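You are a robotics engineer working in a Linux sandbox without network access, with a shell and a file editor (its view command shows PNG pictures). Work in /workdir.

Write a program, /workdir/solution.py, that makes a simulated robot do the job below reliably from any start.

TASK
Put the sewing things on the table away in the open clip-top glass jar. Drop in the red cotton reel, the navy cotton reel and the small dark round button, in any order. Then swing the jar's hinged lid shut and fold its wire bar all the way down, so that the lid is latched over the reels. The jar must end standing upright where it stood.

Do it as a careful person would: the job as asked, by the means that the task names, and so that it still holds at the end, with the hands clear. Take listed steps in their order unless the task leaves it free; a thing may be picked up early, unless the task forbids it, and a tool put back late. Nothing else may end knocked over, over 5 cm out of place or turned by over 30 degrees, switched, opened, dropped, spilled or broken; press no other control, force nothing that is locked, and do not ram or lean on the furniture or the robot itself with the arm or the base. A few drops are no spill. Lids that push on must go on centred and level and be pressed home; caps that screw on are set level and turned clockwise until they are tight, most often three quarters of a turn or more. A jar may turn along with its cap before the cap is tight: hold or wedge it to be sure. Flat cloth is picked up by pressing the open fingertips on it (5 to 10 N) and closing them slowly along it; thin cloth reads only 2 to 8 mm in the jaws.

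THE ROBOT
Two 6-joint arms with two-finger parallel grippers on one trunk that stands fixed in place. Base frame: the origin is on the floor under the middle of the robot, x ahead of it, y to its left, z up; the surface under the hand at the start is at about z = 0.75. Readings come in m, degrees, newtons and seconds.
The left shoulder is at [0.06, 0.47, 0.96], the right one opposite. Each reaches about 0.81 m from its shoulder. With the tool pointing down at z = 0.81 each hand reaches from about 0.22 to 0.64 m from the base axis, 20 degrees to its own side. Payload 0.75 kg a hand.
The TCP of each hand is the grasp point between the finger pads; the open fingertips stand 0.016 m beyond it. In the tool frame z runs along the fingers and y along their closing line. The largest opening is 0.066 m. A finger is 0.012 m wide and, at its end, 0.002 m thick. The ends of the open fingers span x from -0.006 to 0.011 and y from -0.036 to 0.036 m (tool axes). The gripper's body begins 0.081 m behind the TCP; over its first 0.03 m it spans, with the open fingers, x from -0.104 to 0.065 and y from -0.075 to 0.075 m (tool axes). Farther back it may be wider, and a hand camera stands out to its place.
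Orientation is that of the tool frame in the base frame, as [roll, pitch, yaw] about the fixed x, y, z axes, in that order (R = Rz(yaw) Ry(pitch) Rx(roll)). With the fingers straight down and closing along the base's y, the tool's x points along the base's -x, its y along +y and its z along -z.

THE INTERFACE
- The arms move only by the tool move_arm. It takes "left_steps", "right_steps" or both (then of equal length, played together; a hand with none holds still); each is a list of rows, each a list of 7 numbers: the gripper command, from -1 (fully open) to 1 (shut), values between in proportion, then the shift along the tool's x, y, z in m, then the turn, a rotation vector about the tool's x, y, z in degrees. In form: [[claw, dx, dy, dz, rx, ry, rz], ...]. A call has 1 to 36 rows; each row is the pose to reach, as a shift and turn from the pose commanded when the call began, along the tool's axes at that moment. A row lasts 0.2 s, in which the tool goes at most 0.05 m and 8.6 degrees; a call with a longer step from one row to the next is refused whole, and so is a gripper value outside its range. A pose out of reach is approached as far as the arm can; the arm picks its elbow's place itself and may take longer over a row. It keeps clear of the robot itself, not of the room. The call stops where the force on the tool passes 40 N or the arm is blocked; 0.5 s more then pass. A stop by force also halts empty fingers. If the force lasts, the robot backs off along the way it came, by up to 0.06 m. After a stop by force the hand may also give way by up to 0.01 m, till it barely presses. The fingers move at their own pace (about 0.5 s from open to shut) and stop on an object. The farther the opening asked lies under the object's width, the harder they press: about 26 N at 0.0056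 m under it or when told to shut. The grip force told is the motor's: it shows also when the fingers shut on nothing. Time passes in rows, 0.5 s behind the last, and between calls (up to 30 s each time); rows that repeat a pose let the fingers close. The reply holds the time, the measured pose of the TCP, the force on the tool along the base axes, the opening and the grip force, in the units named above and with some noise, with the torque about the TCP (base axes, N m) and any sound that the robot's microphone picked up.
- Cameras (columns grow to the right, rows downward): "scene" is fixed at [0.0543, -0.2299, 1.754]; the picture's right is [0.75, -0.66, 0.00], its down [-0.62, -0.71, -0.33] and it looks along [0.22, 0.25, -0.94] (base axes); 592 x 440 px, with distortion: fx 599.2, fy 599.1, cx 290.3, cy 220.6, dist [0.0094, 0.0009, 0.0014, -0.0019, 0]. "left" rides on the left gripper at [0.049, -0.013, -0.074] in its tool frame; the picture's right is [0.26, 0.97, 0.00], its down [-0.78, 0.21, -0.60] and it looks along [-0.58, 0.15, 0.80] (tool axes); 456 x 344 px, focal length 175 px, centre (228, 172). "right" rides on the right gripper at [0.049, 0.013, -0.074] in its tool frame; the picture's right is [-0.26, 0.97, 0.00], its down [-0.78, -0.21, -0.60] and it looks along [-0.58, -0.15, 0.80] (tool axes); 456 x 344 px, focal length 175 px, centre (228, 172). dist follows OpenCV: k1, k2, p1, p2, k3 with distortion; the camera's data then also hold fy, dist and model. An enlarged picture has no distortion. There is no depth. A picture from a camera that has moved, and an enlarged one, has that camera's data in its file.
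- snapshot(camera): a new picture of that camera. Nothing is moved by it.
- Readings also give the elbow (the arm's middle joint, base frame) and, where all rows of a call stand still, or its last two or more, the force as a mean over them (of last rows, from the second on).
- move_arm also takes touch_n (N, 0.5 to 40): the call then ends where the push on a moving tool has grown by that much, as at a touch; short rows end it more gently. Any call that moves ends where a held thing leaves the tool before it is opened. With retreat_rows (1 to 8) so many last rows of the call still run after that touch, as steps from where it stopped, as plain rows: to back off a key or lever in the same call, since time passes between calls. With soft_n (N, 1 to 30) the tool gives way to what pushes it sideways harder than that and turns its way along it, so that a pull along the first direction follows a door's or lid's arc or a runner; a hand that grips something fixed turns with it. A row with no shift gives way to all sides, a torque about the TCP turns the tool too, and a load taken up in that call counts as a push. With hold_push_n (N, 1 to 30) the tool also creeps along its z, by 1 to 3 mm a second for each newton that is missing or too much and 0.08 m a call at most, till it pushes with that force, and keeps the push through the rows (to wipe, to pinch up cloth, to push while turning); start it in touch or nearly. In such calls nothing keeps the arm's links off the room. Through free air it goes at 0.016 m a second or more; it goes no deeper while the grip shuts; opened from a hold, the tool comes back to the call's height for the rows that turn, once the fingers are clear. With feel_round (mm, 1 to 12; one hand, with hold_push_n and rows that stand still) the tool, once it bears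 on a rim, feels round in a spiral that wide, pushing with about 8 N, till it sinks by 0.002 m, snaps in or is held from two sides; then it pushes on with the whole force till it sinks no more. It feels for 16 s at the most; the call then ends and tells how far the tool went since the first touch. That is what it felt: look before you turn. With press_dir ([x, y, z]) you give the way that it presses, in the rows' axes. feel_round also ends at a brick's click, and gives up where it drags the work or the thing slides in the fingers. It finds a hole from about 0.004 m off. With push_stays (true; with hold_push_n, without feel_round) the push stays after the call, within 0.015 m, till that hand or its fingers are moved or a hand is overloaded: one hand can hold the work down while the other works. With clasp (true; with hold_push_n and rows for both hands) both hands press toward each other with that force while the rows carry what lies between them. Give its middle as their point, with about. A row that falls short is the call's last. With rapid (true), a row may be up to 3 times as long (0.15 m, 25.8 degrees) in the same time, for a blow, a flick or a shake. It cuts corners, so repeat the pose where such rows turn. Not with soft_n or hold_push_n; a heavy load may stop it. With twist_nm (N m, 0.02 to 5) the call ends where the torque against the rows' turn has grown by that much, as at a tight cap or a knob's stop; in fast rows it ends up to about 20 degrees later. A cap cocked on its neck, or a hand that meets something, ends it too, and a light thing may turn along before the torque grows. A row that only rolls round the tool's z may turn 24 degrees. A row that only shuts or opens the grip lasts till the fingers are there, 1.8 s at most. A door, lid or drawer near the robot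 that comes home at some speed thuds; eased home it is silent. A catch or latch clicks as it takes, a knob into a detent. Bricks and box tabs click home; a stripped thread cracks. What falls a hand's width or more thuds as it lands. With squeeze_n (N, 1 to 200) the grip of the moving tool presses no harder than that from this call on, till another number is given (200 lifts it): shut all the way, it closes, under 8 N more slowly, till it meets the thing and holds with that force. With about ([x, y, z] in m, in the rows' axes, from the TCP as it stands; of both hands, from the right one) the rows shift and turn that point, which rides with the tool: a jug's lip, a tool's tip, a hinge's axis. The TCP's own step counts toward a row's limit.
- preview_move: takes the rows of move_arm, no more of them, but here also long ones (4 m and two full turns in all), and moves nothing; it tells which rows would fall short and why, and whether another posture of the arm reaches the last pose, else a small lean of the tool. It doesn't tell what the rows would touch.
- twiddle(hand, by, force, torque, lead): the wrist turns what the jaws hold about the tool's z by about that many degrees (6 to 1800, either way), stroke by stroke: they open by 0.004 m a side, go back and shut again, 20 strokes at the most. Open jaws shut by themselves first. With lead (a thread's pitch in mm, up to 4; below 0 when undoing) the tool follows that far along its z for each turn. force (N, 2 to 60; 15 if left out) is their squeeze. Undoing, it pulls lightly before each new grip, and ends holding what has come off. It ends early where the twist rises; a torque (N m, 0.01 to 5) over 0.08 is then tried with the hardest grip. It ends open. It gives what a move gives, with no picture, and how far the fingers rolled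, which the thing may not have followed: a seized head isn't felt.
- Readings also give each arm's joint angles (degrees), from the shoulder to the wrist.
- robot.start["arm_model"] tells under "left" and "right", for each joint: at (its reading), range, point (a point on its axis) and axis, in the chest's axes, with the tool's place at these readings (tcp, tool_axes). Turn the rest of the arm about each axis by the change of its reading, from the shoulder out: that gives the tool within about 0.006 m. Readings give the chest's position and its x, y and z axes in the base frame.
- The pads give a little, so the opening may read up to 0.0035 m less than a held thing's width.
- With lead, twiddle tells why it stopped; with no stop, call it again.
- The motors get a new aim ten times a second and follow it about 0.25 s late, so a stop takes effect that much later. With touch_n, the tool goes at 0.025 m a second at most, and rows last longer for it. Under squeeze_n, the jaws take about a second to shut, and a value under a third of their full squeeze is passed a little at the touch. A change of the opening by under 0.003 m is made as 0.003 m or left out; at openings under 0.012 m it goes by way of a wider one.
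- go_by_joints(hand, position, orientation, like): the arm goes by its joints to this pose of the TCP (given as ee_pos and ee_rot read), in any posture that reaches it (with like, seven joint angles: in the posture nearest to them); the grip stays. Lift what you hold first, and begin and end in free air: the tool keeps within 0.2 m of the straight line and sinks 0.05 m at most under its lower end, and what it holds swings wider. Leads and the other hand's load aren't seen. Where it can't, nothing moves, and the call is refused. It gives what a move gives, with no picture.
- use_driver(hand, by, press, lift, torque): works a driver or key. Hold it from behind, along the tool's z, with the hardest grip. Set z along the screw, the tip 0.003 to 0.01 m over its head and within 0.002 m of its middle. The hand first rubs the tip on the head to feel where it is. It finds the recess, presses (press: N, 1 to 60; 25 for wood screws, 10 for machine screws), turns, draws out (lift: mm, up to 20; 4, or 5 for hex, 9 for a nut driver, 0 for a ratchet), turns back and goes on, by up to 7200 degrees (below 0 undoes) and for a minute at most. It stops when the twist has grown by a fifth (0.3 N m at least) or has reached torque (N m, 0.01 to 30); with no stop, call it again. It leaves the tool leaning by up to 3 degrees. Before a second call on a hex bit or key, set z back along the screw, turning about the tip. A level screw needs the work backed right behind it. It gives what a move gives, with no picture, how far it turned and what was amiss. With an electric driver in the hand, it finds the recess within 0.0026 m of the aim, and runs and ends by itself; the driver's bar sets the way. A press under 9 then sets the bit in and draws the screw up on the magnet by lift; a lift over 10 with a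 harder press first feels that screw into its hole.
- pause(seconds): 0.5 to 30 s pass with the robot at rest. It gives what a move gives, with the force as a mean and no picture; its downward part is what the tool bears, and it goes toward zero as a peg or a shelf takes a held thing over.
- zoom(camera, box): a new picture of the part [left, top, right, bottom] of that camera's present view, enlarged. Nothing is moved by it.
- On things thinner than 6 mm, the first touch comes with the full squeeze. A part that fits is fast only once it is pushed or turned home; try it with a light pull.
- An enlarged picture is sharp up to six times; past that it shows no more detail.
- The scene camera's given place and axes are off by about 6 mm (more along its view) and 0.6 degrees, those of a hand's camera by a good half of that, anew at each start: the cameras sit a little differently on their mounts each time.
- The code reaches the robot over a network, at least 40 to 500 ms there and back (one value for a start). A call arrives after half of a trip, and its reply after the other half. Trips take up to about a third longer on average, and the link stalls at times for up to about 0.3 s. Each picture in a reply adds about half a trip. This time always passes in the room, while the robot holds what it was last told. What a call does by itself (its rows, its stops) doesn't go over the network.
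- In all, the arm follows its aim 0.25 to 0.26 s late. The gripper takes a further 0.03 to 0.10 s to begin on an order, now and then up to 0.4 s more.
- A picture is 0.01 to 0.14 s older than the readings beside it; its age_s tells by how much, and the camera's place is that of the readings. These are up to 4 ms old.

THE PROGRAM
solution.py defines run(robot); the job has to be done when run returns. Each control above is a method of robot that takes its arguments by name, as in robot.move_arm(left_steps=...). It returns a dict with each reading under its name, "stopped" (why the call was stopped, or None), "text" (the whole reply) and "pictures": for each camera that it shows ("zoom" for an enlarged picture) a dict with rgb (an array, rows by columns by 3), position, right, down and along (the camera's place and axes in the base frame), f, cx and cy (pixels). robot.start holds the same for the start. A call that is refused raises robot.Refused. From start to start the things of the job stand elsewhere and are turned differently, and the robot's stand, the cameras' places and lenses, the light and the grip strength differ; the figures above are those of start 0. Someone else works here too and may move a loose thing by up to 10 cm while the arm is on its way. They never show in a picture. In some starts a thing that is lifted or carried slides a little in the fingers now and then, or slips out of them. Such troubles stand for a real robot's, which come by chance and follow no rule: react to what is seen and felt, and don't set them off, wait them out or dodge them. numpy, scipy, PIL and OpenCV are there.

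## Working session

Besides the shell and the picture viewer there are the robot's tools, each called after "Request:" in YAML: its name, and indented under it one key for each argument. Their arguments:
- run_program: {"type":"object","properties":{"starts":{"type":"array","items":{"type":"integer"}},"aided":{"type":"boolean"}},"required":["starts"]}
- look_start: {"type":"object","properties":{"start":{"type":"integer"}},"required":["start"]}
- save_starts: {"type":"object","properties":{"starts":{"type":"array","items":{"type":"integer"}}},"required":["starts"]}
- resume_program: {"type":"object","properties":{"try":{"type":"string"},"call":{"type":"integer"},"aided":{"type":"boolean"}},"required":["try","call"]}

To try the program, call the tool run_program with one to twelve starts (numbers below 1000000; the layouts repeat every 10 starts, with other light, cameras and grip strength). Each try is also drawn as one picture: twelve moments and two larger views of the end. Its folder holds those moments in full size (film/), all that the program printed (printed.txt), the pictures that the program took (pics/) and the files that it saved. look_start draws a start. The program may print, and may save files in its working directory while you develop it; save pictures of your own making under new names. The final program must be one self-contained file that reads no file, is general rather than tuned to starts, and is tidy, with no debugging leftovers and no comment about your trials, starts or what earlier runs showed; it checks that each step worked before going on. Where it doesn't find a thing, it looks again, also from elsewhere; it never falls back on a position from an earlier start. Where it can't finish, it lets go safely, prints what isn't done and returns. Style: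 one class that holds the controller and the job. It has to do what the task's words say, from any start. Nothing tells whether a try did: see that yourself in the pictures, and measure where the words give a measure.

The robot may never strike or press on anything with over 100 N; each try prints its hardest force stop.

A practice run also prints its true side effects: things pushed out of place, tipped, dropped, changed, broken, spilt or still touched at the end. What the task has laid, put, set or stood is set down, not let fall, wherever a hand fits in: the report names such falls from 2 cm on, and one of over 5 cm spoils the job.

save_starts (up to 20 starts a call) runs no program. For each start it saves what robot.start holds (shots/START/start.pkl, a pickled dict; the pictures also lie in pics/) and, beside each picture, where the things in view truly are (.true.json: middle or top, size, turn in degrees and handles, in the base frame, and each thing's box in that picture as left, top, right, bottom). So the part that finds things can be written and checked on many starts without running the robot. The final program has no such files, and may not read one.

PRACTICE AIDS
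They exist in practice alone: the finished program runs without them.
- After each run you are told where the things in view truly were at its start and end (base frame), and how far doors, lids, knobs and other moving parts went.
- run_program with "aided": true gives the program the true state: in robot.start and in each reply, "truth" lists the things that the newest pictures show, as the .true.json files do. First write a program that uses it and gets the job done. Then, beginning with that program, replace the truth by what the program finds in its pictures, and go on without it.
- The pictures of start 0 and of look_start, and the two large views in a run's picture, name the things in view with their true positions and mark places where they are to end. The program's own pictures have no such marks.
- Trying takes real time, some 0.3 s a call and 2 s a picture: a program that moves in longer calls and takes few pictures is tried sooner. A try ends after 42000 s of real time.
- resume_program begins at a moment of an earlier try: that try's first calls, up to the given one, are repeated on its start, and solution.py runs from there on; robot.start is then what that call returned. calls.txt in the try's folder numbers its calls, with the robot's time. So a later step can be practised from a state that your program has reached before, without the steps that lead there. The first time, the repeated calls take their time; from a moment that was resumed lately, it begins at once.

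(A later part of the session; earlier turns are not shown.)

```bash
cd /workdir; for s in 0 1 2 9; do echo "##### $s"; sed -n '/===== shut_lid/,$p' runs/010_start$s/log.txt | sed -E 's/red\[.*coa\[[^]]*\][^ ]*//; s/gap 0.0//; s/ +/ /g' | grep -v -E "LOOK|fit_jar|grip" | awk -v s=$s 's==9 || /TRAVEL|=====/ || /lid/' | cut -c1-170 | tail -n +1 | ( [ $s = 9 ] && cat || grep -E "TRAVEL|=====|lid -?0.0|lid [0-9]\." ); done
```

```text
##### 0
===== shut_lid #189
TRAVEL right [ 0.3783 -0.1273 0.9988] [lean 20 to 161 yaw 42]
#215 t324 mv r1 [ 0.2851 -0.0197 0.9318] err [-0.2 -0.4 -0.6] 0.3 F [0.8, 0.1, 4.3] lid 8.8 bar 109.9 jar [0.277,-0.022,0.82]|-229.0 0 
#216 t325 mv r1 [ 0.285 -0.0198 0.9274] err [-0.3 0.3 0.6] 0.3 F [0.6, 0.7, 5.4] lid 5.8 bar 109.9 jar [0.277,-0.022,0.82]|-229.0 0 
#217 t326 mv r1 [ 0.285 -0.0196 0.9235] err [ 0.3 0.3 -1.3] 0.2 F [3.9, 5.5, 6.0] lid 0.5 bar 109.9 jar [0.277,-0.022,0.82]|-229.0 0 
#218 t327 mv r1 [ 0.2853 -0.0193 0.9207] err [ 0. -0.2 1. ] 0.1 F [10.3, 13.3, 12.3] lid -0.0 bar 109.9 jar [0.277,-0.022,0.82]|-229.0 0 
#219 t328 mv r1 [ 0.2853 -0.0193 0.9207] err [ 0. -0.1 0.9] 0.1 F [9.8, 12.9, 13.7] lid -0.0 bar 109.9 jar [0.277,-0.022,0.82]|-229.0 0 
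#221 t331 mv r1 [ 0.2853 -0.0195 0.9346] err [ -1.3 -2.3 -12.5] 0.8 F [-10.5, -14.6, -5.0] lid -0.0 bar 109.9 jar [0.277,-0.022,0.82]|-229.0 0 
TRAVEL right [ 0.3 -0.45 1.1 ] [lean 0 to 0 yaw 45]
===== fold_bar #225
TRAVEL left [0.226 0.0608 0.96 ] [lean 50 to -95 yaw 43]
#236 t360 mv l1 [0.2359 0.0494 0.9077] err [0.8 0.1 0.1] 0.1 F [2.4, -0.3, 6.1] lid -0.0 bar 105.1 jar [0.277,-0.022,0.82]|-229.0 0 
#237 t361 mv l1 [0.2357 0.0494 0.9 ] err [1.5 0.2 0.4] 0.5 F [2.8, -1.7, 6.2] lid -0.0 bar 91.5 jar [0.277,-0.022,0.82]|-229.0 0 
#238 t362 mv l1 [0.2343 0.051 0.895 ] err [ 1.2 0.4 -0.3] 0.4 F [1.0, -1.2, 5.5] lid -0.0 bar 80.7 jar [0.277,-0.022,0.82]|-229.0 0 
#239 t363 mv l1 [0.2336 0.0518 0.8897] err [ 1. 0.6 -0.6] 0.3 F [2.9, -1.8, 5.6] lid -0.0 bar 71.9 jar [0.277,-0.022,0.82]|-229.0 0 
#240 t364 mv l1 [0.2334 0.052 0.8842] err [-0.3 0.9 -0.1] 0.2 F [0.6, -1.6, 6.3] lid -0.0 bar 64.8 jar [0.277,-0.022,0.82]|-229.0 0 
#241 t366 mv l1 [0.2339 0.0515 0.8788] err [-2.5 1.2 -1.3] 0.5 F [0.0, 3.7, 4.7] lid -0.0 bar 59.7 jar [0.277,-0.022,0.82]|-229.0 0 
#242 t367 mv l1 [0.235 0.0502 0.8736] err [-3.1 1.2 -3. ] 0.5 F [-8.3, 6.9, 5.2] lid -0.0 bar 56.7 jar [0.277,-0.022,0.82]|-229.0 0 
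#243 t368 mv l1 [0.2366 0.0483 0.8688] err [-1.2 0.9 0.5] 0.2 F [-7.9, 9.5, 5.4] lid -0.0 bar 5.7 jar [0.277,-0.022,0.82]|-229.0 0 
#248 t374 mv l1 [0.249 0.0335 0.8547] err [ 0.6 -0.3 -0.5] 0.2 F [-6.6, 10.6, 4.9] lid -0.0 bar 0.2 jar [0.277,-0.022,0.82]|-229.0 0 ['heard: click']
TRAVEL left [0.3 0.45 1.1 ] [lean 0 to 0 yaw -45]
##### 1
===== shut_lid #177
TRAVEL left [0.2911 0.1208 0.9987] [lean 20 to -99 yaw 34]
#200 t232 mv l1 [0.3752 0.0059 0.9318] err [ 2.1 -2.3 3.5] 0.8 F [1.1, -1.9, 6.4] lid 9.2 bar 109.9 jar [0.362,0.001,0.82]|-54.0 0 
#201 t233 mv l1 [0.3768 0.0041 0.9323] err [ 0.1 0.3 -1.4] 0.3 F [1.6, -2.7, 5.3] lid 5.3 bar 109.9 jar [0.362,0.001,0.82]|-54.0 0 
#202 t234 mv l1 [0.3763 0.0047 0.9293] err [ 0.8 -0.4 0.9] 0.3 F [-1.8, 2.4, 4.4] lid 4.7 bar 109.9 jar [0.362,0.001,0.82]|-54.0 0 
#203 t235 mv l1 [0.3758 0.0053 0.9264] err [ 0.5 -0. -0.2] 0.2 F [-5.2, 5.6, 1.7] lid 0.7 bar 109.9 jar [0.362,0.001,0.82]|-54.0 0 
#204 t236 mv l1 [0.3753 0.0059 0.9234] err [ 0.9 -0.4 1.7] 0.4 F [6.5, -7.1, 10.2] lid -0.0 bar 109.9 jar [0.362,0.001,0.82]|-54.0 0 
#205 t236 mv l1 [0.3761 0.0055 0.9237] err [ 0.1 -0.3 1.4] 0.2 F [8.8, -8.7, 10.8] lid -0.0 bar 109.9 jar [0.362,0.001,0.82]|-54.0 0 
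#207 t238 mv l1 [0.3761 0.0055 0.9237] err [ 0. -0.1 1.3] 0.4 F [4.6, -4.1, 12.0] lid -0.0 bar 109.9 jar [0.362,0.001,0.82]|-54.0 0 
TRAVEL left [0.3 0.45 1.1 ] [lean 0 to 0 yaw -45]
===== fold_bar #213
TRAVEL right [ 0.4309 -0.0774 0.9615] [lean 40 to 126 yaw 36]
#229 t268 mv r1 [ 0.424 -0.0654 0.9031] err [0.8 0.9 1.8] 0.7 F [3.3, 2.4, 4.5] lid -0.0 bar 102.3 jar [0.362,0.001,0.82]|-54.0 0 
#230 t269 mv r1 [ 0.4233 -0.0669 0.8964] err [-0.2 1. -1.1] 0.3 F [0.9, 1.8, 2.9] lid -0.0 bar 84.3 jar [0.362,0.001,0.82]|-54.0 0 
#231 t270 mv r1 [ 0.424 -0.0679 0.8911] err [-1.1 -0. -0.1] 0.2 F [2.4, 2.8, 4.9] lid -0.0 bar 80.7 jar [0.362,0.001,0.82]|-54.0 0 
#232 t270 mv r1 [ 0.4241 -0.0681 0.8857] err [-1.1 0.1 0.4] 0.4 F [2.4, 1.3, 5.6] lid -0.0 bar 71.9 jar [0.362,0.0,0.82]|-54.0 0 
#233 t271 mv r1 [ 0.4237 -0.0675 0.8803] err [ 0.3 -0.2 -0.2] 0.4 F [1.3, 2.6, 5.6] lid -0.0 bar 61.7 jar [0.363,0.0,0.821]|-53.0 1 
#234 t272 mv r1 [ 0.4227 -0.0661 0.8751] err [ 1.1 -0.8 0.4] 0.2 F [2.3, 2.7, 5.9] lid -0.0 bar 54.0 jar [0.363,-0.001,0.821]|-53.0 2 
#235 t273 mv r1 [ 0.4213 -0.0641 0.8703] err [ 1.4 -1.3 -1.4] 0.5 F [4.6, 1.8, 5.7] lid -0.0 bar 6.5 jar [0.362,0.0,0.82]|-53.0 0 
#236 t274 mv r1 [ 0.4193 -0.0614 0.8659] err [ 0.6 -0.4 -1. ] 0.3 F [1.9, 0.2, 4.3] lid -0.0 bar 6.5 jar [0.362,0.0,0.82]|-53.0 0 
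#240 t277 mv r1 [ 0.41 -0.0484 0.8561] err [-0.1 -1. -1.2] 0.2 F [-14.1, -11.7, 2.3] lid -0.0 bar 0.2 jar [0.362,0.0,0.82]|-53.0 0 ['heard: click']
TRAVEL right [ 0.3 -0.45 1.1 ] [lean 0 to 0 yaw 45]
##### 2
===== shut_lid #131
TRAVEL right [ 0.2901 -0.1092 0.9997] [lean 20 to -9 yaw 124]
#155 t196 mv r1 [ 0.405 -0.0251 0.9327] err [ 0. -1.4 -3.1] 0.2 F [-4.8, -5.5, 0.0] lid 6.2 bar 109.9 jar [0.41,-0.04,0.82]|36.0 0 
#156 t197 mv r1 [ 0.4051 -0.0258 0.927 ] err [ 0.3 -1. 2.2] 0.3 F [1.3, 2.7, 6.4] lid 5.8 bar 109.9 jar [0.41,-0.04,0.82]|36.0 0 
#157 t197 mv r1 [ 0.4051 -0.0251 0.9244] err [ 1.8 -1.1 0.2] 0.3 F [0.4, -0.7, 5.1] lid 1.1 bar 109.9 jar [0.41,-0.04,0.82]|36.0 0 
#158 t198 mv r1 [ 0.4068 -0.0262 0.9231] err [-0.1 0.2 0.9] 0.0 F [1.8, 1.9, 5.4] lid 0.5 bar 109.9 jar [0.41,-0.04,0.82]|36.0 0 
#159 t199 mv r1 [ 0.4068 -0.0262 0.9231] err [0.3 0.2 0.3] 0.3 F [5.4, 8.2, 10.2] lid -0.0 bar 109.9 jar [0.41,-0.04,0.82]|36.0 0 
#160 t200 mv r1 [ 0.4068 -0.0262 0.9231] err [0.6 0.7 0.2] 0.6 F [6.4, 12.1, 12.8] lid -0.0 bar 109.9 jar [0.41,-0.04,0.82]|36.0 0 
#161 t201 mv r1 [ 0.4067 -0.0253 0.936 ] err [ -1.4 -1.8 -10.3] 0.9 F [-9.0, -15.4, -2.5] lid -0.0 bar 109.9 jar [0.41,-0.04,0.82]|36.0 0 
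TRAVEL right [ 0.3 -0.45 1.1 ] [lean 0 to 0 yaw 45]
===== fold_bar #165
TRAVEL left [0.4792 0.0346 0.9563] [lean 40 to -84 yaw 148]
#177 t231 mv l1 [0.4671 0.0258 0.9113] err [-0.2 0.1 -0.4] 0.5 F [-16.5, 12.4, -1.0] lid -0.0 bar 109.7 jar [0.41,-0.04,0.82]|36.0 0 
#179 t233 mv l1 [0.4671 0.0258 0.8963] err [ 0.2 -2.6 2.7] 0.6 F [2.7, -2.7, 5.7] lid -0.0 bar 100.0 jar [0.41,-0.04,0.82]|36.0 0 
#180 t233 mv l1 [0.468 0.0251 0.8951] err [-1.4 -0.6 0.4] 0.4 F [3.1, -3.3, 5.7] lid -0.0 bar 94.2 jar [0.41,-0.04,0.82]|36.0 0 
#181 t234 mv l1 [0.4687 0.027 0.8912] err [-0.5 -0.7 -1.3] 0.2 F [-0.7, -0.5, 5.9] lid -0.0 bar 85.0 jar [0.41,-0.04,0.82]|36.0 0 
#182 t235 mv l1 [0.4697 0.0277 0.8859] err [-1. -1.4 0.6] 0.3 F [1.8, -3.5, 5.5] lid -0.0 bar 79.1 jar [0.411,-0.04,0.82]|36.0 1 
#183 t236 mv l1 [0.4699 0.0279 0.8805] err [0.4 0.7 0.6] 0.1 F [-0.7, -0.6, 5.2] lid -0.0 bar 71.6 jar [0.412,-0.038,0.822]|36.0 2 
#184 t236 mv l1 [0.4693 0.0274 0.8751] err [1.3 1. 1.2] 0.3 F [-0.8, -2.0, 6.7] lid -0.0 bar 63.8 jar [0.412,-0.037,0.822]|36.0 3 
#185 t237 mv l1 [0.4679 0.0265 0.8699] err [2.5 1.2 1.6] 0.4 F [3.5, -3.0, 6.1] lid -0.0 bar 55.7 jar [0.413,-0.037,0.823]|36.0 3 
#186 t238 mv l1 [0.4682 0.0263 0.8683] err [-0. 0.5 -2.8] 0.2 F [4.0, -2.2, 5.2] lid -0.0 bar 6.9 jar [0.41,-0.039,0.82]|36.0 0 
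#191 t242 mv l1 [0.4521 0.015 0.8521] err [-0.1 0.9 -1.2] 0.1 F [3.8, -2.1, 5.9] lid -0.0 bar 0.2 jar [0.41,-0.039,0.82]|36.0 0 ['heard: click']
TRAVEL left [0.3 0.45 1.1 ] [lean 0 to 0 yaw -45]
##### 9
===== shut_lid #189
TRAVEL left [0.5484 0.0281 0.99 ] [lean 60 to -96 yaw 84]
#192 t232 mv l36 [0.5484 0.0281 0.99 ] err [ 2.3 -1. -0.9] 0.6 F [-24.3, 12.9, -2.3] 656 
#195 t236 mv l1 [0.5551 0.0308 0.9819] err [ 1.2 -0.2 5.7] 0.4 F [-0.5, 0.8, 3.5] 
#196 t237 mv l1 [0.5529 0.0299 0.968 ] err [-0.7 0.2 0.6] 0.4 F [4.2, -2.6, 4.8] 
#197 t238 mv l1 [0.5506 0.029 0.954 ] err [-0.5 0.5 -3.4] 0.6 F [-17.4, 9.3, 0.3] 
#198 t239 mv l1 [0.5484 0.0281 0.94 ] err [0.4 0.2 3. ] 0.4 F [5.0, -2.2, 5.5] 
#199 t240 mv l1 [0.5367 0.0263 0.9477] err [ -1.2 -0.5 -28.8] 2.5 F [26.5, -14.1, -5.3] 
#200 t241 mv l1 [0.5246 0.0244 0.9523] err [-0.1 0.7 1.3] 0.3 F [24.8, -13.5, -2.8] 
#201 t242 mv l1 [0.5126 0.0225 0.9569] err [2.5 1.5 1.2] 0.2 F [23.8, -12.9, -1.4] lid 110.0 bar 110.0 jar [0.407,-0.004,0.82]|-171.0 0 
#202 t243 mv l1 [0.508 0.0223 0.9613] err [-0.4 -0.3 0.5] 0.3 F [22.8, -12.3, -1.5] lid 104.3 bar 110.0 jar [0.407,-0.004,0.82]|-171.0 0 
#203 t244 mv l1 [0.5009 0.0206 0.9643] err [-0. -0.7 0.1] 0.5 F [21.3, -13.0, -3.3] lid 99.4 bar 110.0 jar [0.407,-0.004,0.82]|-171.0 0 
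#204 t245 mv l1 [0.488 0.0186 0.9694] err [-1.4 0.4 -0.9] 0.2 F [21.1, -12.4, -3.1] lid 90.5 bar 110.0 jar [0.407,-0.004,0.82]|-171.0 0 
#205 t246 mv l1 [0.4744 0.0164 0.972 ] err [ 1. -0.2 0.2] 0.1 F [20.7, -13.0, -3.0] lid 82.7 bar 110.0 jar [0.407,-0.004,0.82]|-171.0 0 
#206 t246 mv l1 [0.4606 0.0143 0.9722] err [-0.3 0. 0.7] 0.1 F [18.3, -13.0, -2.2] lid 71.2 bar 110.0 jar [0.407,-0.004,0.82]|-171.0 0 
#207 t248 mv l1 [0.4471 0.0121 0.9697] err [-0.5 -0.3 0.9] 0.1 F [18.7, -10.6, -2.1] lid 60.0 bar 110.0 jar [0.407,-0.004,0.82]|-171.0 0 
#208 t248 mv l1 [0.4341 0.0101 0.9648] err [-0.3 -0.2 0.3] 0.4 F [17.6, -12.1, -3.7] lid 48.6 bar 110.0 jar [0.407,-0.004,0.82]|-171.0 0 
#209 t249 mv l1 [0.4223 0.0082 0.9577] err [ 0.5 -0.1 0.1] 0.2 F [17.0, -11.0, -2.8] lid 37.2 bar 110.0 jar [0.407,-0.004,0.82]|-171.0 0 
#210 t250 mv l1 [0.4147 0.007 0.9467] err [ 0.3 -0.7 5. ] 0.6 F [13.3, -8.6, -1.8] lid 28.2 bar 109.9 jar [0.407,-0.004,0.82]|-171.0 0 
#211 t251 mv l1 [0.4125 0.0063 0.9433] err [-0.9 -0.4 3.4] 0.4 F [11.5, -7.8, -0.8] lid 23.1 bar 109.9 jar [0.407,-0.004,0.82]|-171.0 0 
#212 t252 mv l1 [0.41 0.0063 0.9349] err [ 1.2 -0.4 10. ] 1.3 F [5.6, -3.7, 3.6] lid 21.6 bar 109.9 jar [0.407,-0.004,0.82]|-171.0 0 
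#214 t254 mv l1 [0.4108 0.0058 0.9329] err [-0.2 -0.1 4.3] 0.5 F [3.2, -1.3, 6.2] lid 16.6 bar 109.9 jar [0.407,-0.004,0.82]|-171.0 0 
#215 t255 mv l1 [0.4077 0.0059 0.9231] err [-0.3 0.3 -1.5] 0.2 F [-1.7, 0.5, 4.5] lid 2.6 bar 109.9 jar [0.407,-0.004,0.82]|-171.0 0 
#216 t256 mv l1 [0.4075 0.0061 0.9182] err [ 0. -0.1 0.8] 0.1 F [-1.1, 0.2, 5.5] lid -0.0 bar 109.9 jar [0.407,-0.004,0.82]|-171.0 0 ['heard: thud']
#217 t257 mv l1 [0.4077 0.0059 0.9147] err [ 0.4 -0.7 4.2] 0.4 F [-2.3, 3.9, 7.9] lid -0.0 bar 109.9 jar [0.407,-0.004,0.82]|-171.0 0 
#218 t258 mv l1 [0.4081 0.0052 0.9175] err [0.4 0. 1.5] 0.1 F [-0.8, 3.0, 9.1] 
#219 t258 mv l1 [0.4081 0.0052 0.9175] err [ 0.6 -0.4 1.4] 0.3 F [-0.7, 3.4, 9.5] lid -0.0 bar 109.9 jar [0.407,-0.005,0.82]|-171.0 0 
#220 t259 mv l1 [0.4081 0.0052 0.9175] err [ 0.6 -0.5 1.4] 0.5 F [2.5, 0.9, 9.6] 
#221 t260 mv l1 [0.4084 0.0051 0.9298] err [ -1.1 0.8 -11.2] 1.4 F [-4.7, 3.6, 2.5] lid -0.0 bar 109.9 jar [0.407,-0.004,0.82]|-171.0 0 
#222 t261 mv l1 [0.408 0.0055 0.9408] err [ -3.5 2.9 -21.6] 2.3 F [-0.2, 0.3, -7.0] 
#223 t263 mv l1 [0.4077 0.0059 0.9517] err [-1.3 -0.7 -2.7] 0.7 F [-2.1, 0.5, -7.5] 
TRAVEL left [0.3 0.45 1.1 ] [lean 0 to 0 yaw -45]
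#225 t270 mv l30 [0.3 0.45 1.1 ] err [0.7 0. 1.2] 0.9 F [10.9, -1.9, 5.5] 
===== fold_bar #226
TRAVEL right [ 0.3117 -0.0156 0.9576] [lean 40 to -21 yaw 93]
#228 t276 mv r18 [ 0.3117 -0.0156 0.9576] err [ 1.9 -3.3 -1. ] 1.2 F [-5.8, -21.9, -1.2] 658 
#231 t280 mv r1 [ 0.3198 -0.0219 0.9358] err [-1.9 -0.9 0. ] 0.7 F [-5.7, -22.0, -1.3] 
#232 t281 mv r1 [ 0.3232 -0.0176 0.9242] err [-0.7 0.8 -0.9] 0.2 F [-6.6, -22.3, 0.9] 
#233 t282 mv r1 [ 0.3265 -0.0133 0.9126] err [ 0.7 -0.1 0.7] 0.1 F [-5.7, -22.8, 1.1] 
#235 t284 mv r1 [ 0.3265 -0.0133 0.9126] err [ 1.8 -0.5 -0.3] 0.4 F [-5.6, -23.2, 0.4] 
#236 t285 mv r1 [ 0.3265 -0.0133 0.9126] err [ 0.9 0.8 -0.2] 0.4 F [-2.9, -12.7, 1.1] 
#237 t286 mv r1 [ 0.3269 -0.0129 0.905 ] err [-0.1 3. 5.5] 0.8 F [0.2, 1.6, 5.2] 
#238 t286 mv r1 [ 0.3265 -0.0133 0.8976] err [0.9 0.7 0.8] 0.2 F [0.8, 3.9, 6.9] lid -0.0 bar 91.0 jar [0.407,-0.004,0.82]|-171.0 0 
#239 t287 mv r1 [ 0.3245 -0.0136 0.8926] err [ 1.2 -1. 0.1] 0.3 F [2.1, 5.4, 6.3] lid -0.0 bar 84.9 jar [0.407,-0.004,0.82]|-171.0 0 
#240 t288 mv r1 [ 0.3233 -0.0138 0.8872] err [ 0.9 -0.7 0.5] 0.4 F [2.1, 5.8, 5.5] lid -0.0 bar 76.2 jar [0.407,-0.004,0.82]|-171.0 0 
#241 t289 mv r1 [ 0.3231 -0.0139 0.8818] err [ 0.6 -0. 0.2] 0.3 F [2.4, 5.9, 6.2] lid -0.0 bar 66.0 jar [0.407,-0.004,0.82]|-171.0 0 
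#242 t290 mv r1 [ 0.3238 -0.0137 0.8764] err [-0.5 0.7 1.2] 0.6 F [2.2, 5.0, 6.6] lid -0.0 bar 57.9 jar [0.406,-0.005,0.82]|-172.0 1 
#243 t290 mv r1 [ 0.3254 -0.0135 0.8712] err [-2.4 -0.8 -3.2] 0.6 F [-1.1, -1.6, 4.5] lid -0.0 bar 6.8 jar [0.406,-0.005,0.82]|-172.0 0 
#244 t291 mv r1 [ 0.3279 -0.0131 0.8664] err [-2.9 -1.6 -4.3] 0.7 F [-5.1, -22.3, 2.0] 
#245 t292 mv r1 [ 0.3312 -0.0126 0.8621] err [ 0.3 -1. 0.4] 0.3 F [-7.2, -21.8, 3.3] 
#246 t293 mv r1 [ 0.3352 -0.012 0.8584] err [-0. 0.5 0.2] 0.2 F [-5.3, -19.5, 3.2] 
#247 t294 mv r1 [ 0.3398 -0.0113 0.8555] err [-0.1 -0.3 -0.2] 0.1 F [-6.1, -21.5, 3.4] 
#248 t294 mv r1 [ 0.3447 -0.0105 0.8534] err [ 0. 0.8 -0.5] 0.2 F [-6.1, -21.6, 3.0] lid -0.0 bar 0.2 jar [0.406,-0.005,0.82]|-172.0 0 ['heard: click']
#249 t295 mv r1 [ 0.3301 -0.0124 0.8526] err [ 3.1 1.7 -6.9] 0.4 F [3.5, 14.3, -0.8] 
#250 t296 mv r1 [ 0.3154 -0.0151 0.8522] err [ -0. -1.9 -11. ] 1.2 F [5.0, 24.1, -7.2] 
TRAVEL right [ 0.3 -0.45 1.1 ] [lean 0 to 0 yaw 45]
#251 t297 mv r2 [ 0.3154 -0.0169 0.8913] err [-1.6 -3. -4.6] 0.6 F [0.2, -4.5, -8.3] 
#252 t302 mv r18 [ 0.3 -0.45 1.1 ] err [ 2.7 -5.3 1.8] 2.7 F [11.0, 3.7, 6.7] 
END 253 calls 
```

```bash
cd /workdir; ls; ls src dev; wc -l src/*
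```

```text
dev
pics
runs
shots
solution.py
src
start0
tmp
dev:
build.sh
ctl.py
e1.py
e2.py
e3.py
e4.py
kin.py
layouts.py
lib0.py
load.py
mont.py
plan_test.py
rand.py
sub.py
t1.py
t10.py
t11.py
t12.py
t13.py
t14.py
t15.py
t16.py
t17.py
t18.py
t19.py
t2.py
t20.py
t21.py
t22.py
t3.py
t4.py
t5.py
t6.py
t7.py
t8.py
t9.py
trace.py
vis.py

src:
a_head.py
b2_things.py
b3_hand.py
b4_fixtures.py
b_vision.py
c2_solids.py
c_arm.py
d_job.py
e_job.py
   68 src/a_head.py
   38 src/b2_things.py
   83 src/b3_hand.py
   48 src/b4_fixtures.py
  162 src/b_vision.py
   85 src/c2_solids.py
   69 src/c_arm.py
  224 src/d_job.py
  282 src/e_job.py
 1059 total
```

```bash
cd /workdir; cat src/a_head.py src/b_vision.py src/b2_things.py src/b3_hand.py
```

```text
from functools import cache
from types import SimpleNamespace

import cv2
import numpy as np
from scipy.ndimage import map_coordinates, maximum_filter
from scipy.optimize import least_squares, minimize
from scipy.spatial.transform import Rotation

X, Y, Z = np.eye(3)
TABLE = 0.75
AREA = np.array([[0.12, -0.50], [0.86, 0.50]])      # corners of the mapped part of the table

# The things. The jar's frame has x from its axis toward the wire bar, and z as the base's.
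REEL_RADIUS, REEL_HEIGHT = 0.014, 0.034
BUTTON_RADIUS, BUTTON_HEIGHT = 0.012, 0.005
JAR_RADIUS, MOUTH_RADIUS, RIM = 0.050, 0.040, TABLE + 0.140
RING_RADIUS, RING_LEVEL = 0.0463, TABLE + 0.131
LID_RADIUS, LID_THICKNESS, LID_OPEN = 0.0486, 0.016, 115.0
LID_PIVOT = np.array([-0.050, 0.0, RIM])
BAR_LENGTH, BAR_OPEN = 0.033, 110.0
BAR_PIVOT = np.array([0.0525, 0.0, TABLE + 0.130])


# ---------------------------------------------------------------- geometry

def changed(record, **fields):
    return SimpleNamespace(**{**vars(record), **fields})


def unit(v):
    return np.asarray(v, float) / np.linalg.norm(v, axis=-1, keepdims=True)


def turn(axis, degrees):
    spins = np.multiply.outer(np.radians(degrees), axis)
    return Rotation.from_rotvec(spins.reshape(-1, 3)).as_matrix().reshape(*spins.shape, 3)


def heading(v):
    return np.degrees(np.arctan2(v[1], v[0]))


def circle(n, start=0.0):
    a = np.radians(start) + np.arange(n) * 2 * np.pi / n
    return np.c_[np.cos(a), np.sin(a), np.zeros(n)]


def lattice(*axes):
    return np.stack(np.meshgrid(*axes, indexing="ij"), -1).reshape(-1, len(axes))


def from_jar(jar, points):
    """Points of the jar's frame in the base frame; a jar is (x, y, rise, heading of its bar)."""
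    jar = np.asarray(jar, float)
    return np.asarray(points) @ np.swapaxes(turn(Z, jar[..., 3]), -1, -2) + (jar[:, None, :3] if jar.ndim > 1 else jar[:3])


def on_lid(points, angle):
    """Points given from the hinge of the shut lid, with the lid opened by that angle."""
    return LID_PIVOT + np.asarray(points) @ turn(Y, -angle).T


def on_bar(points, angle):
    """Points given from the pivot of the bar, x along it, with the bar raised by that angle."""
    return BAR_PIVOT + np.asarray(points) @ turn(Y, 90 - angle).T


# ---------------------------------------------------------------- pictures

def make_view(picture):
    rgb = np.ascontiguousarray(picture["rgb"])
    axes = Rotation.from_matrix(np.c_[picture["right"], picture["down"], picture["along"]]).as_matrix()
    return SimpleNamespace(rgb=rgb, seen=np.ones(rgb.shape[:2], bool), p=np.array(picture["position"], float),
                           R=axes, f=float(picture["f"]), c=np.array([picture["cx"], picture["cy"]]) - 0.5)


def project(view, points):
    d = (np.asarray(points) - view.p) @ view.R
    return view.c + view.f * d[..., :2] / np.maximum(d[..., 2:], 1e-3)


def on_level(view, pixels, z):
    rays = (np.asarray(pixels, float) - view.c) / view.f @ view.R[:, :2].T + view.R[:, 2]
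    return view.p + rays * (z - view.p[2]) / rays[..., 2:]


def read(image, pixels):
    return map_coordinates(image, [pixels[..., 1], pixels[..., 0]], order=1)


def levelled(views, area=AREA, step=0.001, slant=3.0):
    """Pictures from one place, joined and redrawn as if the camera looked straight down."""
    xs, ys = (np.arange(lo, hi, step) for lo, hi in zip(*area))
    ground = lattice(xs, ys, [TABLE]).reshape(len(xs), len(ys), 3)
    eye = views[0].p
    rgb, seen = np.zeros(ground.shape, np.uint8), np.zeros(ground.shape[:2], bool)
    steep = np.linalg.norm(ground - eye, axis=2) < slant * (eye[2] - TABLE)
    for view in views:
        uv = project(view, ground).astype(np.float32)
        new = steep & ~seen & (cv2.remap(view.seen.astype(np.float32), uv, None, cv2.INTER_LINEAR) > 0.99)
        rgb[new] = cv2.remap(view.rgb, uv, None, cv2.INTER_LINEAR)[new]
        seen |= new
    return SimpleNamespace(rgb=rgb, seen=seen, p=eye, R=np.c_[Y, X, -Z], f=(eye[2] - TABLE) / step,
                           c=(eye[1::-1] - area[0][::-1]) / step)


def lab(rgb):
    return cv2.cvtColor(rgb, cv2.COLOR_RGB2LAB).astype(np.float32)


def edge_field(view, blur, floor=5.0):
    """At each pixel the doubled angle of the colour gradient, as a vector of length 0 to 1."""
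    smooth = cv2.GaussianBlur(lab(view.rgb), (0, 0), 0.8)
    gx, gy = cv2.Sobel(smooth, -1, 1, 0) / 8, cv2.Sobel(smooth, -1, 0, 1) / 8
    tensor = np.dstack([(gx * gx - gy * gy).sum(2), (2 * gx * gy).sum(2), (gx * gx + gy * gy).sum(2)])
    tensor *= cv2.erode(view.seen.astype(np.uint8), np.ones((7, 7)))[..., None]
    return cv2.GaussianBlur(tensor[..., :2] / (tensor[..., 2:] + floor ** 2), (0, 0), blur)


def edge_support(view, field, starts, ends):
    """How well the picture's edges follow each short stretch of a model."""
    a, b = project(view, starts), project(view, ends)
    along, middle = unit(b - a + 1e-9), (a + b) / 2
    return (read(field[..., 0], middle) * (along[..., 1] ** 2 - along[..., 0] ** 2)
            - read(field[..., 1], middle) * 2 * along[..., 0] * along[..., 1])


def round_edges(field, radius):
    """For every pixel of a levelled view, how well a circle round it follows the edges."""
    n = int(radius) + 2
    dx, dy = np.meshgrid(*[np.arange(-n, n + 1, dtype=np.float32)] * 2)
    r = np.hypot(dx, dy) + 1e-6
    band = np.clip(1 - abs(r - radius), 0, 1).astype(np.float32)
    band /= band.sum() * r * r
    return cv2.filter2D(field[..., 0], -1, band * (dx * dx - dy * dy)) + cv2.filter2D(field[..., 1], -1, band * 2 * dx * dy)


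def peaks(score, spacing, count, least):
    rows, columns = np.nonzero((score == maximum_filter(score, int(spacing))) & (score > least))
    order = np.argsort(-score[rows, columns])[:count]
    return np.c_[columns, rows][order]


def climb(score, guess, steps):
    """The nearest maximum of a function, and its value."""
    guess, steps = np.asarray(guess, float), np.asarray(steps, float)
    simplex = np.r_[np.zeros((1, len(guess))), np.eye(len(guess))]
    best = minimize(lambda x: -score(guess + x * steps), simplex[0], method="Nelder-Mead",
                    options=dict(initial_simplex=simplex, xatol=0.03, fatol=1e-4))
    return guess + best.x * steps, -best.fun


def stretches(corners, pieces):
    """A line through these corners, cut up: the starts and the ends of its pieces."""
    corners = np.asarray(corners, float)
    at = np.arange((len(corners) - 1) * pieces + 1) / pieces
    points = np.stack([np.interp(at, np.arange(len(corners)), c) for c in corners.T], -1)
    return np.array([points[:-1], points[1:]])


def closed(corners):
    return np.r_[corners, corners[:1]]


def tint(rgb, green, blue, spread):
    """How near each pixel's shares of green and blue, against red, are to these: 0 to 1."""
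    f = rgb.astype(np.float32) + 1
    return np.exp(-0.5 * (((f[..., 1] / f[..., 0] - green) / spread[0]) ** 2 + ((f[..., 2] / f[..., 0] - blue) / spread[1]) ** 2))


def roughness(rgb, size):
    values = lab(rgb)
    mean = cv2.blur(values, (size, size))
    return np.sqrt(np.maximum(cv2.blur(values * values, (size, size)) - mean * mean, 0).sum(2))


# ---------------------------------------------------------------- finding the jar

def bar_outline(angle):
    return stretches(on_bar([[0, -0.011, 0], [BAR_LENGTH, -0.009, 0], [BAR_LENGTH, 0.009, 0], [0, 0.011, 0]], angle), 10)


def jar_outline(lid, bar):
    """The edges that show from above: the lid's seal, the bar, and the neck ring or else the lid's top with its wire."""
    parts = [stretches(on_lid(closed(LID_RADIUS * circle(20)) + [JAR_RADIUS, 0, 0.001], lid), 4), bar_outline(bar)]
    if lid > 60:
        parts.append(stretches(closed(RING_RADIUS * circle(14, 90)) + RING_LEVEL * Z, 5))
    else:
        parts.append(stretches(on_lid(closed(RING_RADIUS * circle(20)) + [JAR_RADIUS, 0, 0.012], lid), 3))
        parts.append(stretches(on_lid([[0, 0, 0.015], [2 * JAR_RADIUS, 0, 0.015]], lid), 40))
    return np.concatenate(parts, 1)


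def jar_support(view, field, jars, outline):
    return edge_support(view, field, from_jar(jars, outline[0]), from_jar(jars, outline[1])).mean(-1)


def find_jar(top, lid, bar):
    """Search a levelled view for the jar, by its round top first: its place, and the score."""
    field = edge_field(top, 1.0)
    level = RING_LEVEL if lid > 60 else RIM + 0.012
    rings = round_edges(field, 0.99 * RING_RADIUS * top.f / (top.p[2] - level))
    seal = tint(top.rgb, 0.40, 0.15, (0.10, 0.12)) * (roughness(top.rgb, 7) < 7) * (lid > 60)
    outline = jar_outline(lid, bar)
    face = on_lid(np.vstack([r * circle(12) for r in (0.012, 0.024, 0.036)]) + JAR_RADIUS * X, lid)

    def score(jars):
        return jar_support(top, field, jars, outline) + 0.3 * read(seal, project(top, from_jar(jars, face))).mean(-1)

    found = []
    for pixel in peaks(rings, 9, 12, 0.03):
        x, y, _ = on_level(top, pixel, level)
        jars = lattice([x], [y], [0.0], np.arange(0, 360, 2))
        found.append(climb(score, jars[score(jars).argmax()], [0.001, 0.001, 0.005, 1.5]))
    return max(found, key=lambda f: f[1], default=(None, 0.0))


def fit_jar(view, guess, outline, rise):
    """The jar's place near a guess that agrees best with a close view, and the agreement; rise is its likely error in height."""
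    jar = np.array(guess, float)
    scale = view.f / np.linalg.norm(from_jar(jar, RIM * Z) - view.p)
    coarse, fine = (edge_field(view, max(0.7, blur * scale), 8.0) for blur in (0.0015, 0.0006))
    near = jar + lattice(*[np.arange(-0.012, 0.0121, 0.002)] * 2, [0.0], np.arange(-9, 10, 3))
    jar = near[jar_support(view, coarse, near, outline).argmax()]
    for field, step in ((coarse, 0.0015), (fine, 0.0006)):
        jar, support = climb(lambda j: jar_support(view, field, j, outline) - 0.002 * (j[2] / rise) ** 2, jar, [step, step, step, 1.0])
    return jar, support


# ---------------------------------------------------------------- finding the sewing things

def wooden(rgb):
    """The bare ends of a reel."""
    pale = np.clip((rgb[..., 0] - 200.0) / 55, 0, 1)
    return tint(rgb, 0.80 + 0.04 * pale, 0.52 + 0.06 * pale, (0.10, 0.10)) * np.clip((rgb[..., 0] - 70.0) / 40, 0, 1)


def dark_brown(rgb):
    return tint(rgb, 0.70, 0.52, (0.11, 0.16)) * np.clip((150.0 - rgb[..., 0]) / 40, 0, 1)


KINDS = {"reel": (REEL_RADIUS, REEL_HEIGHT, wooden), "button": (BUTTON_RADIUS, BUTTON_HEIGHT, dark_brown)}


def make_thing(kind, place, score, axis=Z):
    """A reel or the button, with the place of its middle."""
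    return SimpleNamespace(kind=kind, place=np.array(place), score=float(score), axis=axis, radius=KINDS[kind][0], height=KINDS[kind][1])


def find_discs(top, kind):
    """Things of this kind that stand in a levelled view, by the size and colour of their round tops."""
    radius, height, colour = KINDS[kind]
    r = 0.97 * radius * top.f / (top.p[2] - TABLE - height)
    rim = round_edges(edge_field(top, 0.08 * r), r)
    core = cv2.getStructuringElement(cv2.MORPH_ELLIPSE, (2 * int(0.75 * r) + 1,) * 2).astype(np.float32)
    fill = cv2.filter2D((colour(top.rgb) * top.seen).astype(np.float32), -1, core / core.sum())
    score = np.maximum(rim, 0) * fill
    return [make_thing(kind, on_level(top, at, TABLE + height) - height / 2 * Z, score[at[1], at[0]]) for at in peaks(score, 2 * r, 8, 0.1)]


def close_up(view, place, half):
    """A levelled view of what lies within so far of a place, at a millimetre a pixel there."""
    middle = on_level(view, project(view, place), TABLE)[:2]
    size = (view.p[2] - TABLE) / (view.p[2] - place[2])
    return levelled([view], np.array([middle - half * size, middle + half * size]), 0.001 * size)


# ---------------------------------------------------------------- finding the hand

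def without_fingers(view):
    """Leave out what is dark and grey, as the robot is."""
    brightest, darkest = view.rgb.max(2), view.rgb.min(2)
    robot = ((brightest < 120) & (brightest - darkest < 10 + 0.15 * brightest)).astype(np.uint8)
    robot = cv2.dilate(cv2.morphologyEx(robot, cv2.MORPH_OPEN, np.ones((7, 7))), np.ones((5, 5)))
    return changed(view, seen=robot == 0)


def cloth_matches(cloth, view, scale, half, reach):
    """Patches of the cloth's pattern found in both: their places on the table, and in the view."""
    top = levelled([view], slant=2.6)
    usable = cv2.erode((top.seen & cloth.seen)[::scale, ::scale].astype(np.uint8), np.ones((2 * half + 1,) * 2), borderValue=0)
    mine, known = (cv2.resize(lab(v.rgb) * np.float32([0.5, 1, 1]), None, fx=1 / scale, fy=1 / scale,
                              interpolation=cv2.INTER_AREA) for v in (top, cloth))
    stride = max(half // 2 + 1, int(np.sqrt(usable.sum() / 450)))
    pairs = []
    for i, j in stride * np.argwhere(usable[::stride, ::stride]):
        patch = mine[i - half:i + half + 1, j - half:j + half + 1]
        if patch.std((0, 1)).sum() < 5:
            continue
        i0, j0 = max(0, i - half - reach), max(0, j - half - reach)
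        fit = cv2.matchTemplate(known[i0:i + half + reach + 1, j0:j + half + reach + 1], patch, cv2.TM_CCOEFF_NORMED)
        m, n = np.unravel_index(fit.argmax(), fit.shape)
        if fit[m, n] < 0.7 or not (0 < m < fit.shape[0] - 1 and 0 < n < fit.shape[1] - 1):
            continue
        w = fit[m - 1:m + 2, n - 1:n + 2]
        slope = np.array([w[1, 2] - w[1, 0], w[2, 1] - w[0, 1]]) / 2
        cross = (w[2, 2] + w[0, 0] - w[0, 2] - w[2, 0]) / 4
        bend = np.array([[w[1, 2] + w[1, 0] - 2 * w[1, 1], cross], [cross, w[2, 1] + w[0, 1] - 2 * w[1, 1]]])
        sharp, flat = np.linalg.eigvalsh(bend)
        if flat < 0.12 * sharp:
            pairs.append([np.array([j0 + half + n, i0 + half + m]) - np.clip(np.linalg.solve(bend, slope), -1, 1), (j, i)])
    pixels = np.reshape(pairs, (-1, 2, 2)) * scale + (scale - 1) / 2
    return on_level(cloth, pixels[:, 0], TABLE), project(view, on_level(top, pixels[:, 1], TABLE))


def locate(cloth, view):
    """The view with its camera put where the cloth's pattern shows it to be; None if it shows too little."""
    view = without_fingers(view)
    height = view.p[2] - TABLE
    half = int(np.clip(40 * height, 6, 11))

    def moved(x):
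        return changed(view, p=view.p + x[:3], R=Rotation.from_rotvec(x[3:]).as_matrix() @ view.R)

    x = np.zeros(6)
    for scale, size, reach, tolerance in ((3, half, int(8 + 50 * height), 0.008), (2, half, 7, 0.003), (1, half + 6, 4, 0.0012)):
        places, pixels = cloth_matches(cloth, moved(x), scale, size, reach)
        if len(places) < 8:
            return None

        def miss(x):
            return (on_level(moved(x), pixels, TABLE) - places)[:, :2] / tolerance

        for slack in (4, 1):
            x = least_squares(lambda x: np.r_[miss(x).ravel() / slack, x[:3] / 0.05, x[3:] / 0.3], x,
                              loss="cauchy", f_scale=0.5, x_scale=[0.01] * 3 + [0.05] * 3).x
    agree = np.linalg.norm(miss(x), axis=1) < 1
    if agree.sum() < 15 or agree.mean() < 0.5 or np.linalg.svd(places[agree] - places[agree].mean(0))[1][1] < 0.06:
        return None
    return moved(x)


def mount_error(views):
    """How far the hand camera sits from its given place, from the open fingers' outline.

    The views' cameras are given in the tool's frame. Returns the shift and how well the outline fits.
    """
    bright = np.max([np.clip((2.0 * v.rgb.max(2) - v.rgb.min(2) - 40) / 130, 0, 1) for v in views], 0)
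    finger = np.array([[0.0128, 0.0565, -0.02], [0.0078, 0.033, 0.016], [-0.0022, 0.033, 0.016], [-0.0152, 0.0366, -0.02]])
    starts, ends = np.concatenate([stretches(finger, 12), stretches((finger * [1, -1, 1])[::-1], 12)], 1)
    outward = unit(project(views[0], ends) - project(views[0], starts))[:, ::-1] * [-1, 1]

    def contrast(shift, width):
        pixels = project(views[0], (starts + ends) / 2 - shift[..., None, :])
        return (read(bright, pixels + width * outward) - read(bright, pixels - width * outward)).mean(-1)

    shifts = lattice(*[np.arange(-0.012, 0.0121, 0.0015)] * 3)
    return climb(lambda shift: contrast(shift, 1.5), shifts[contrast(shifts, 3).argmax()], [0.001] * 3)
```

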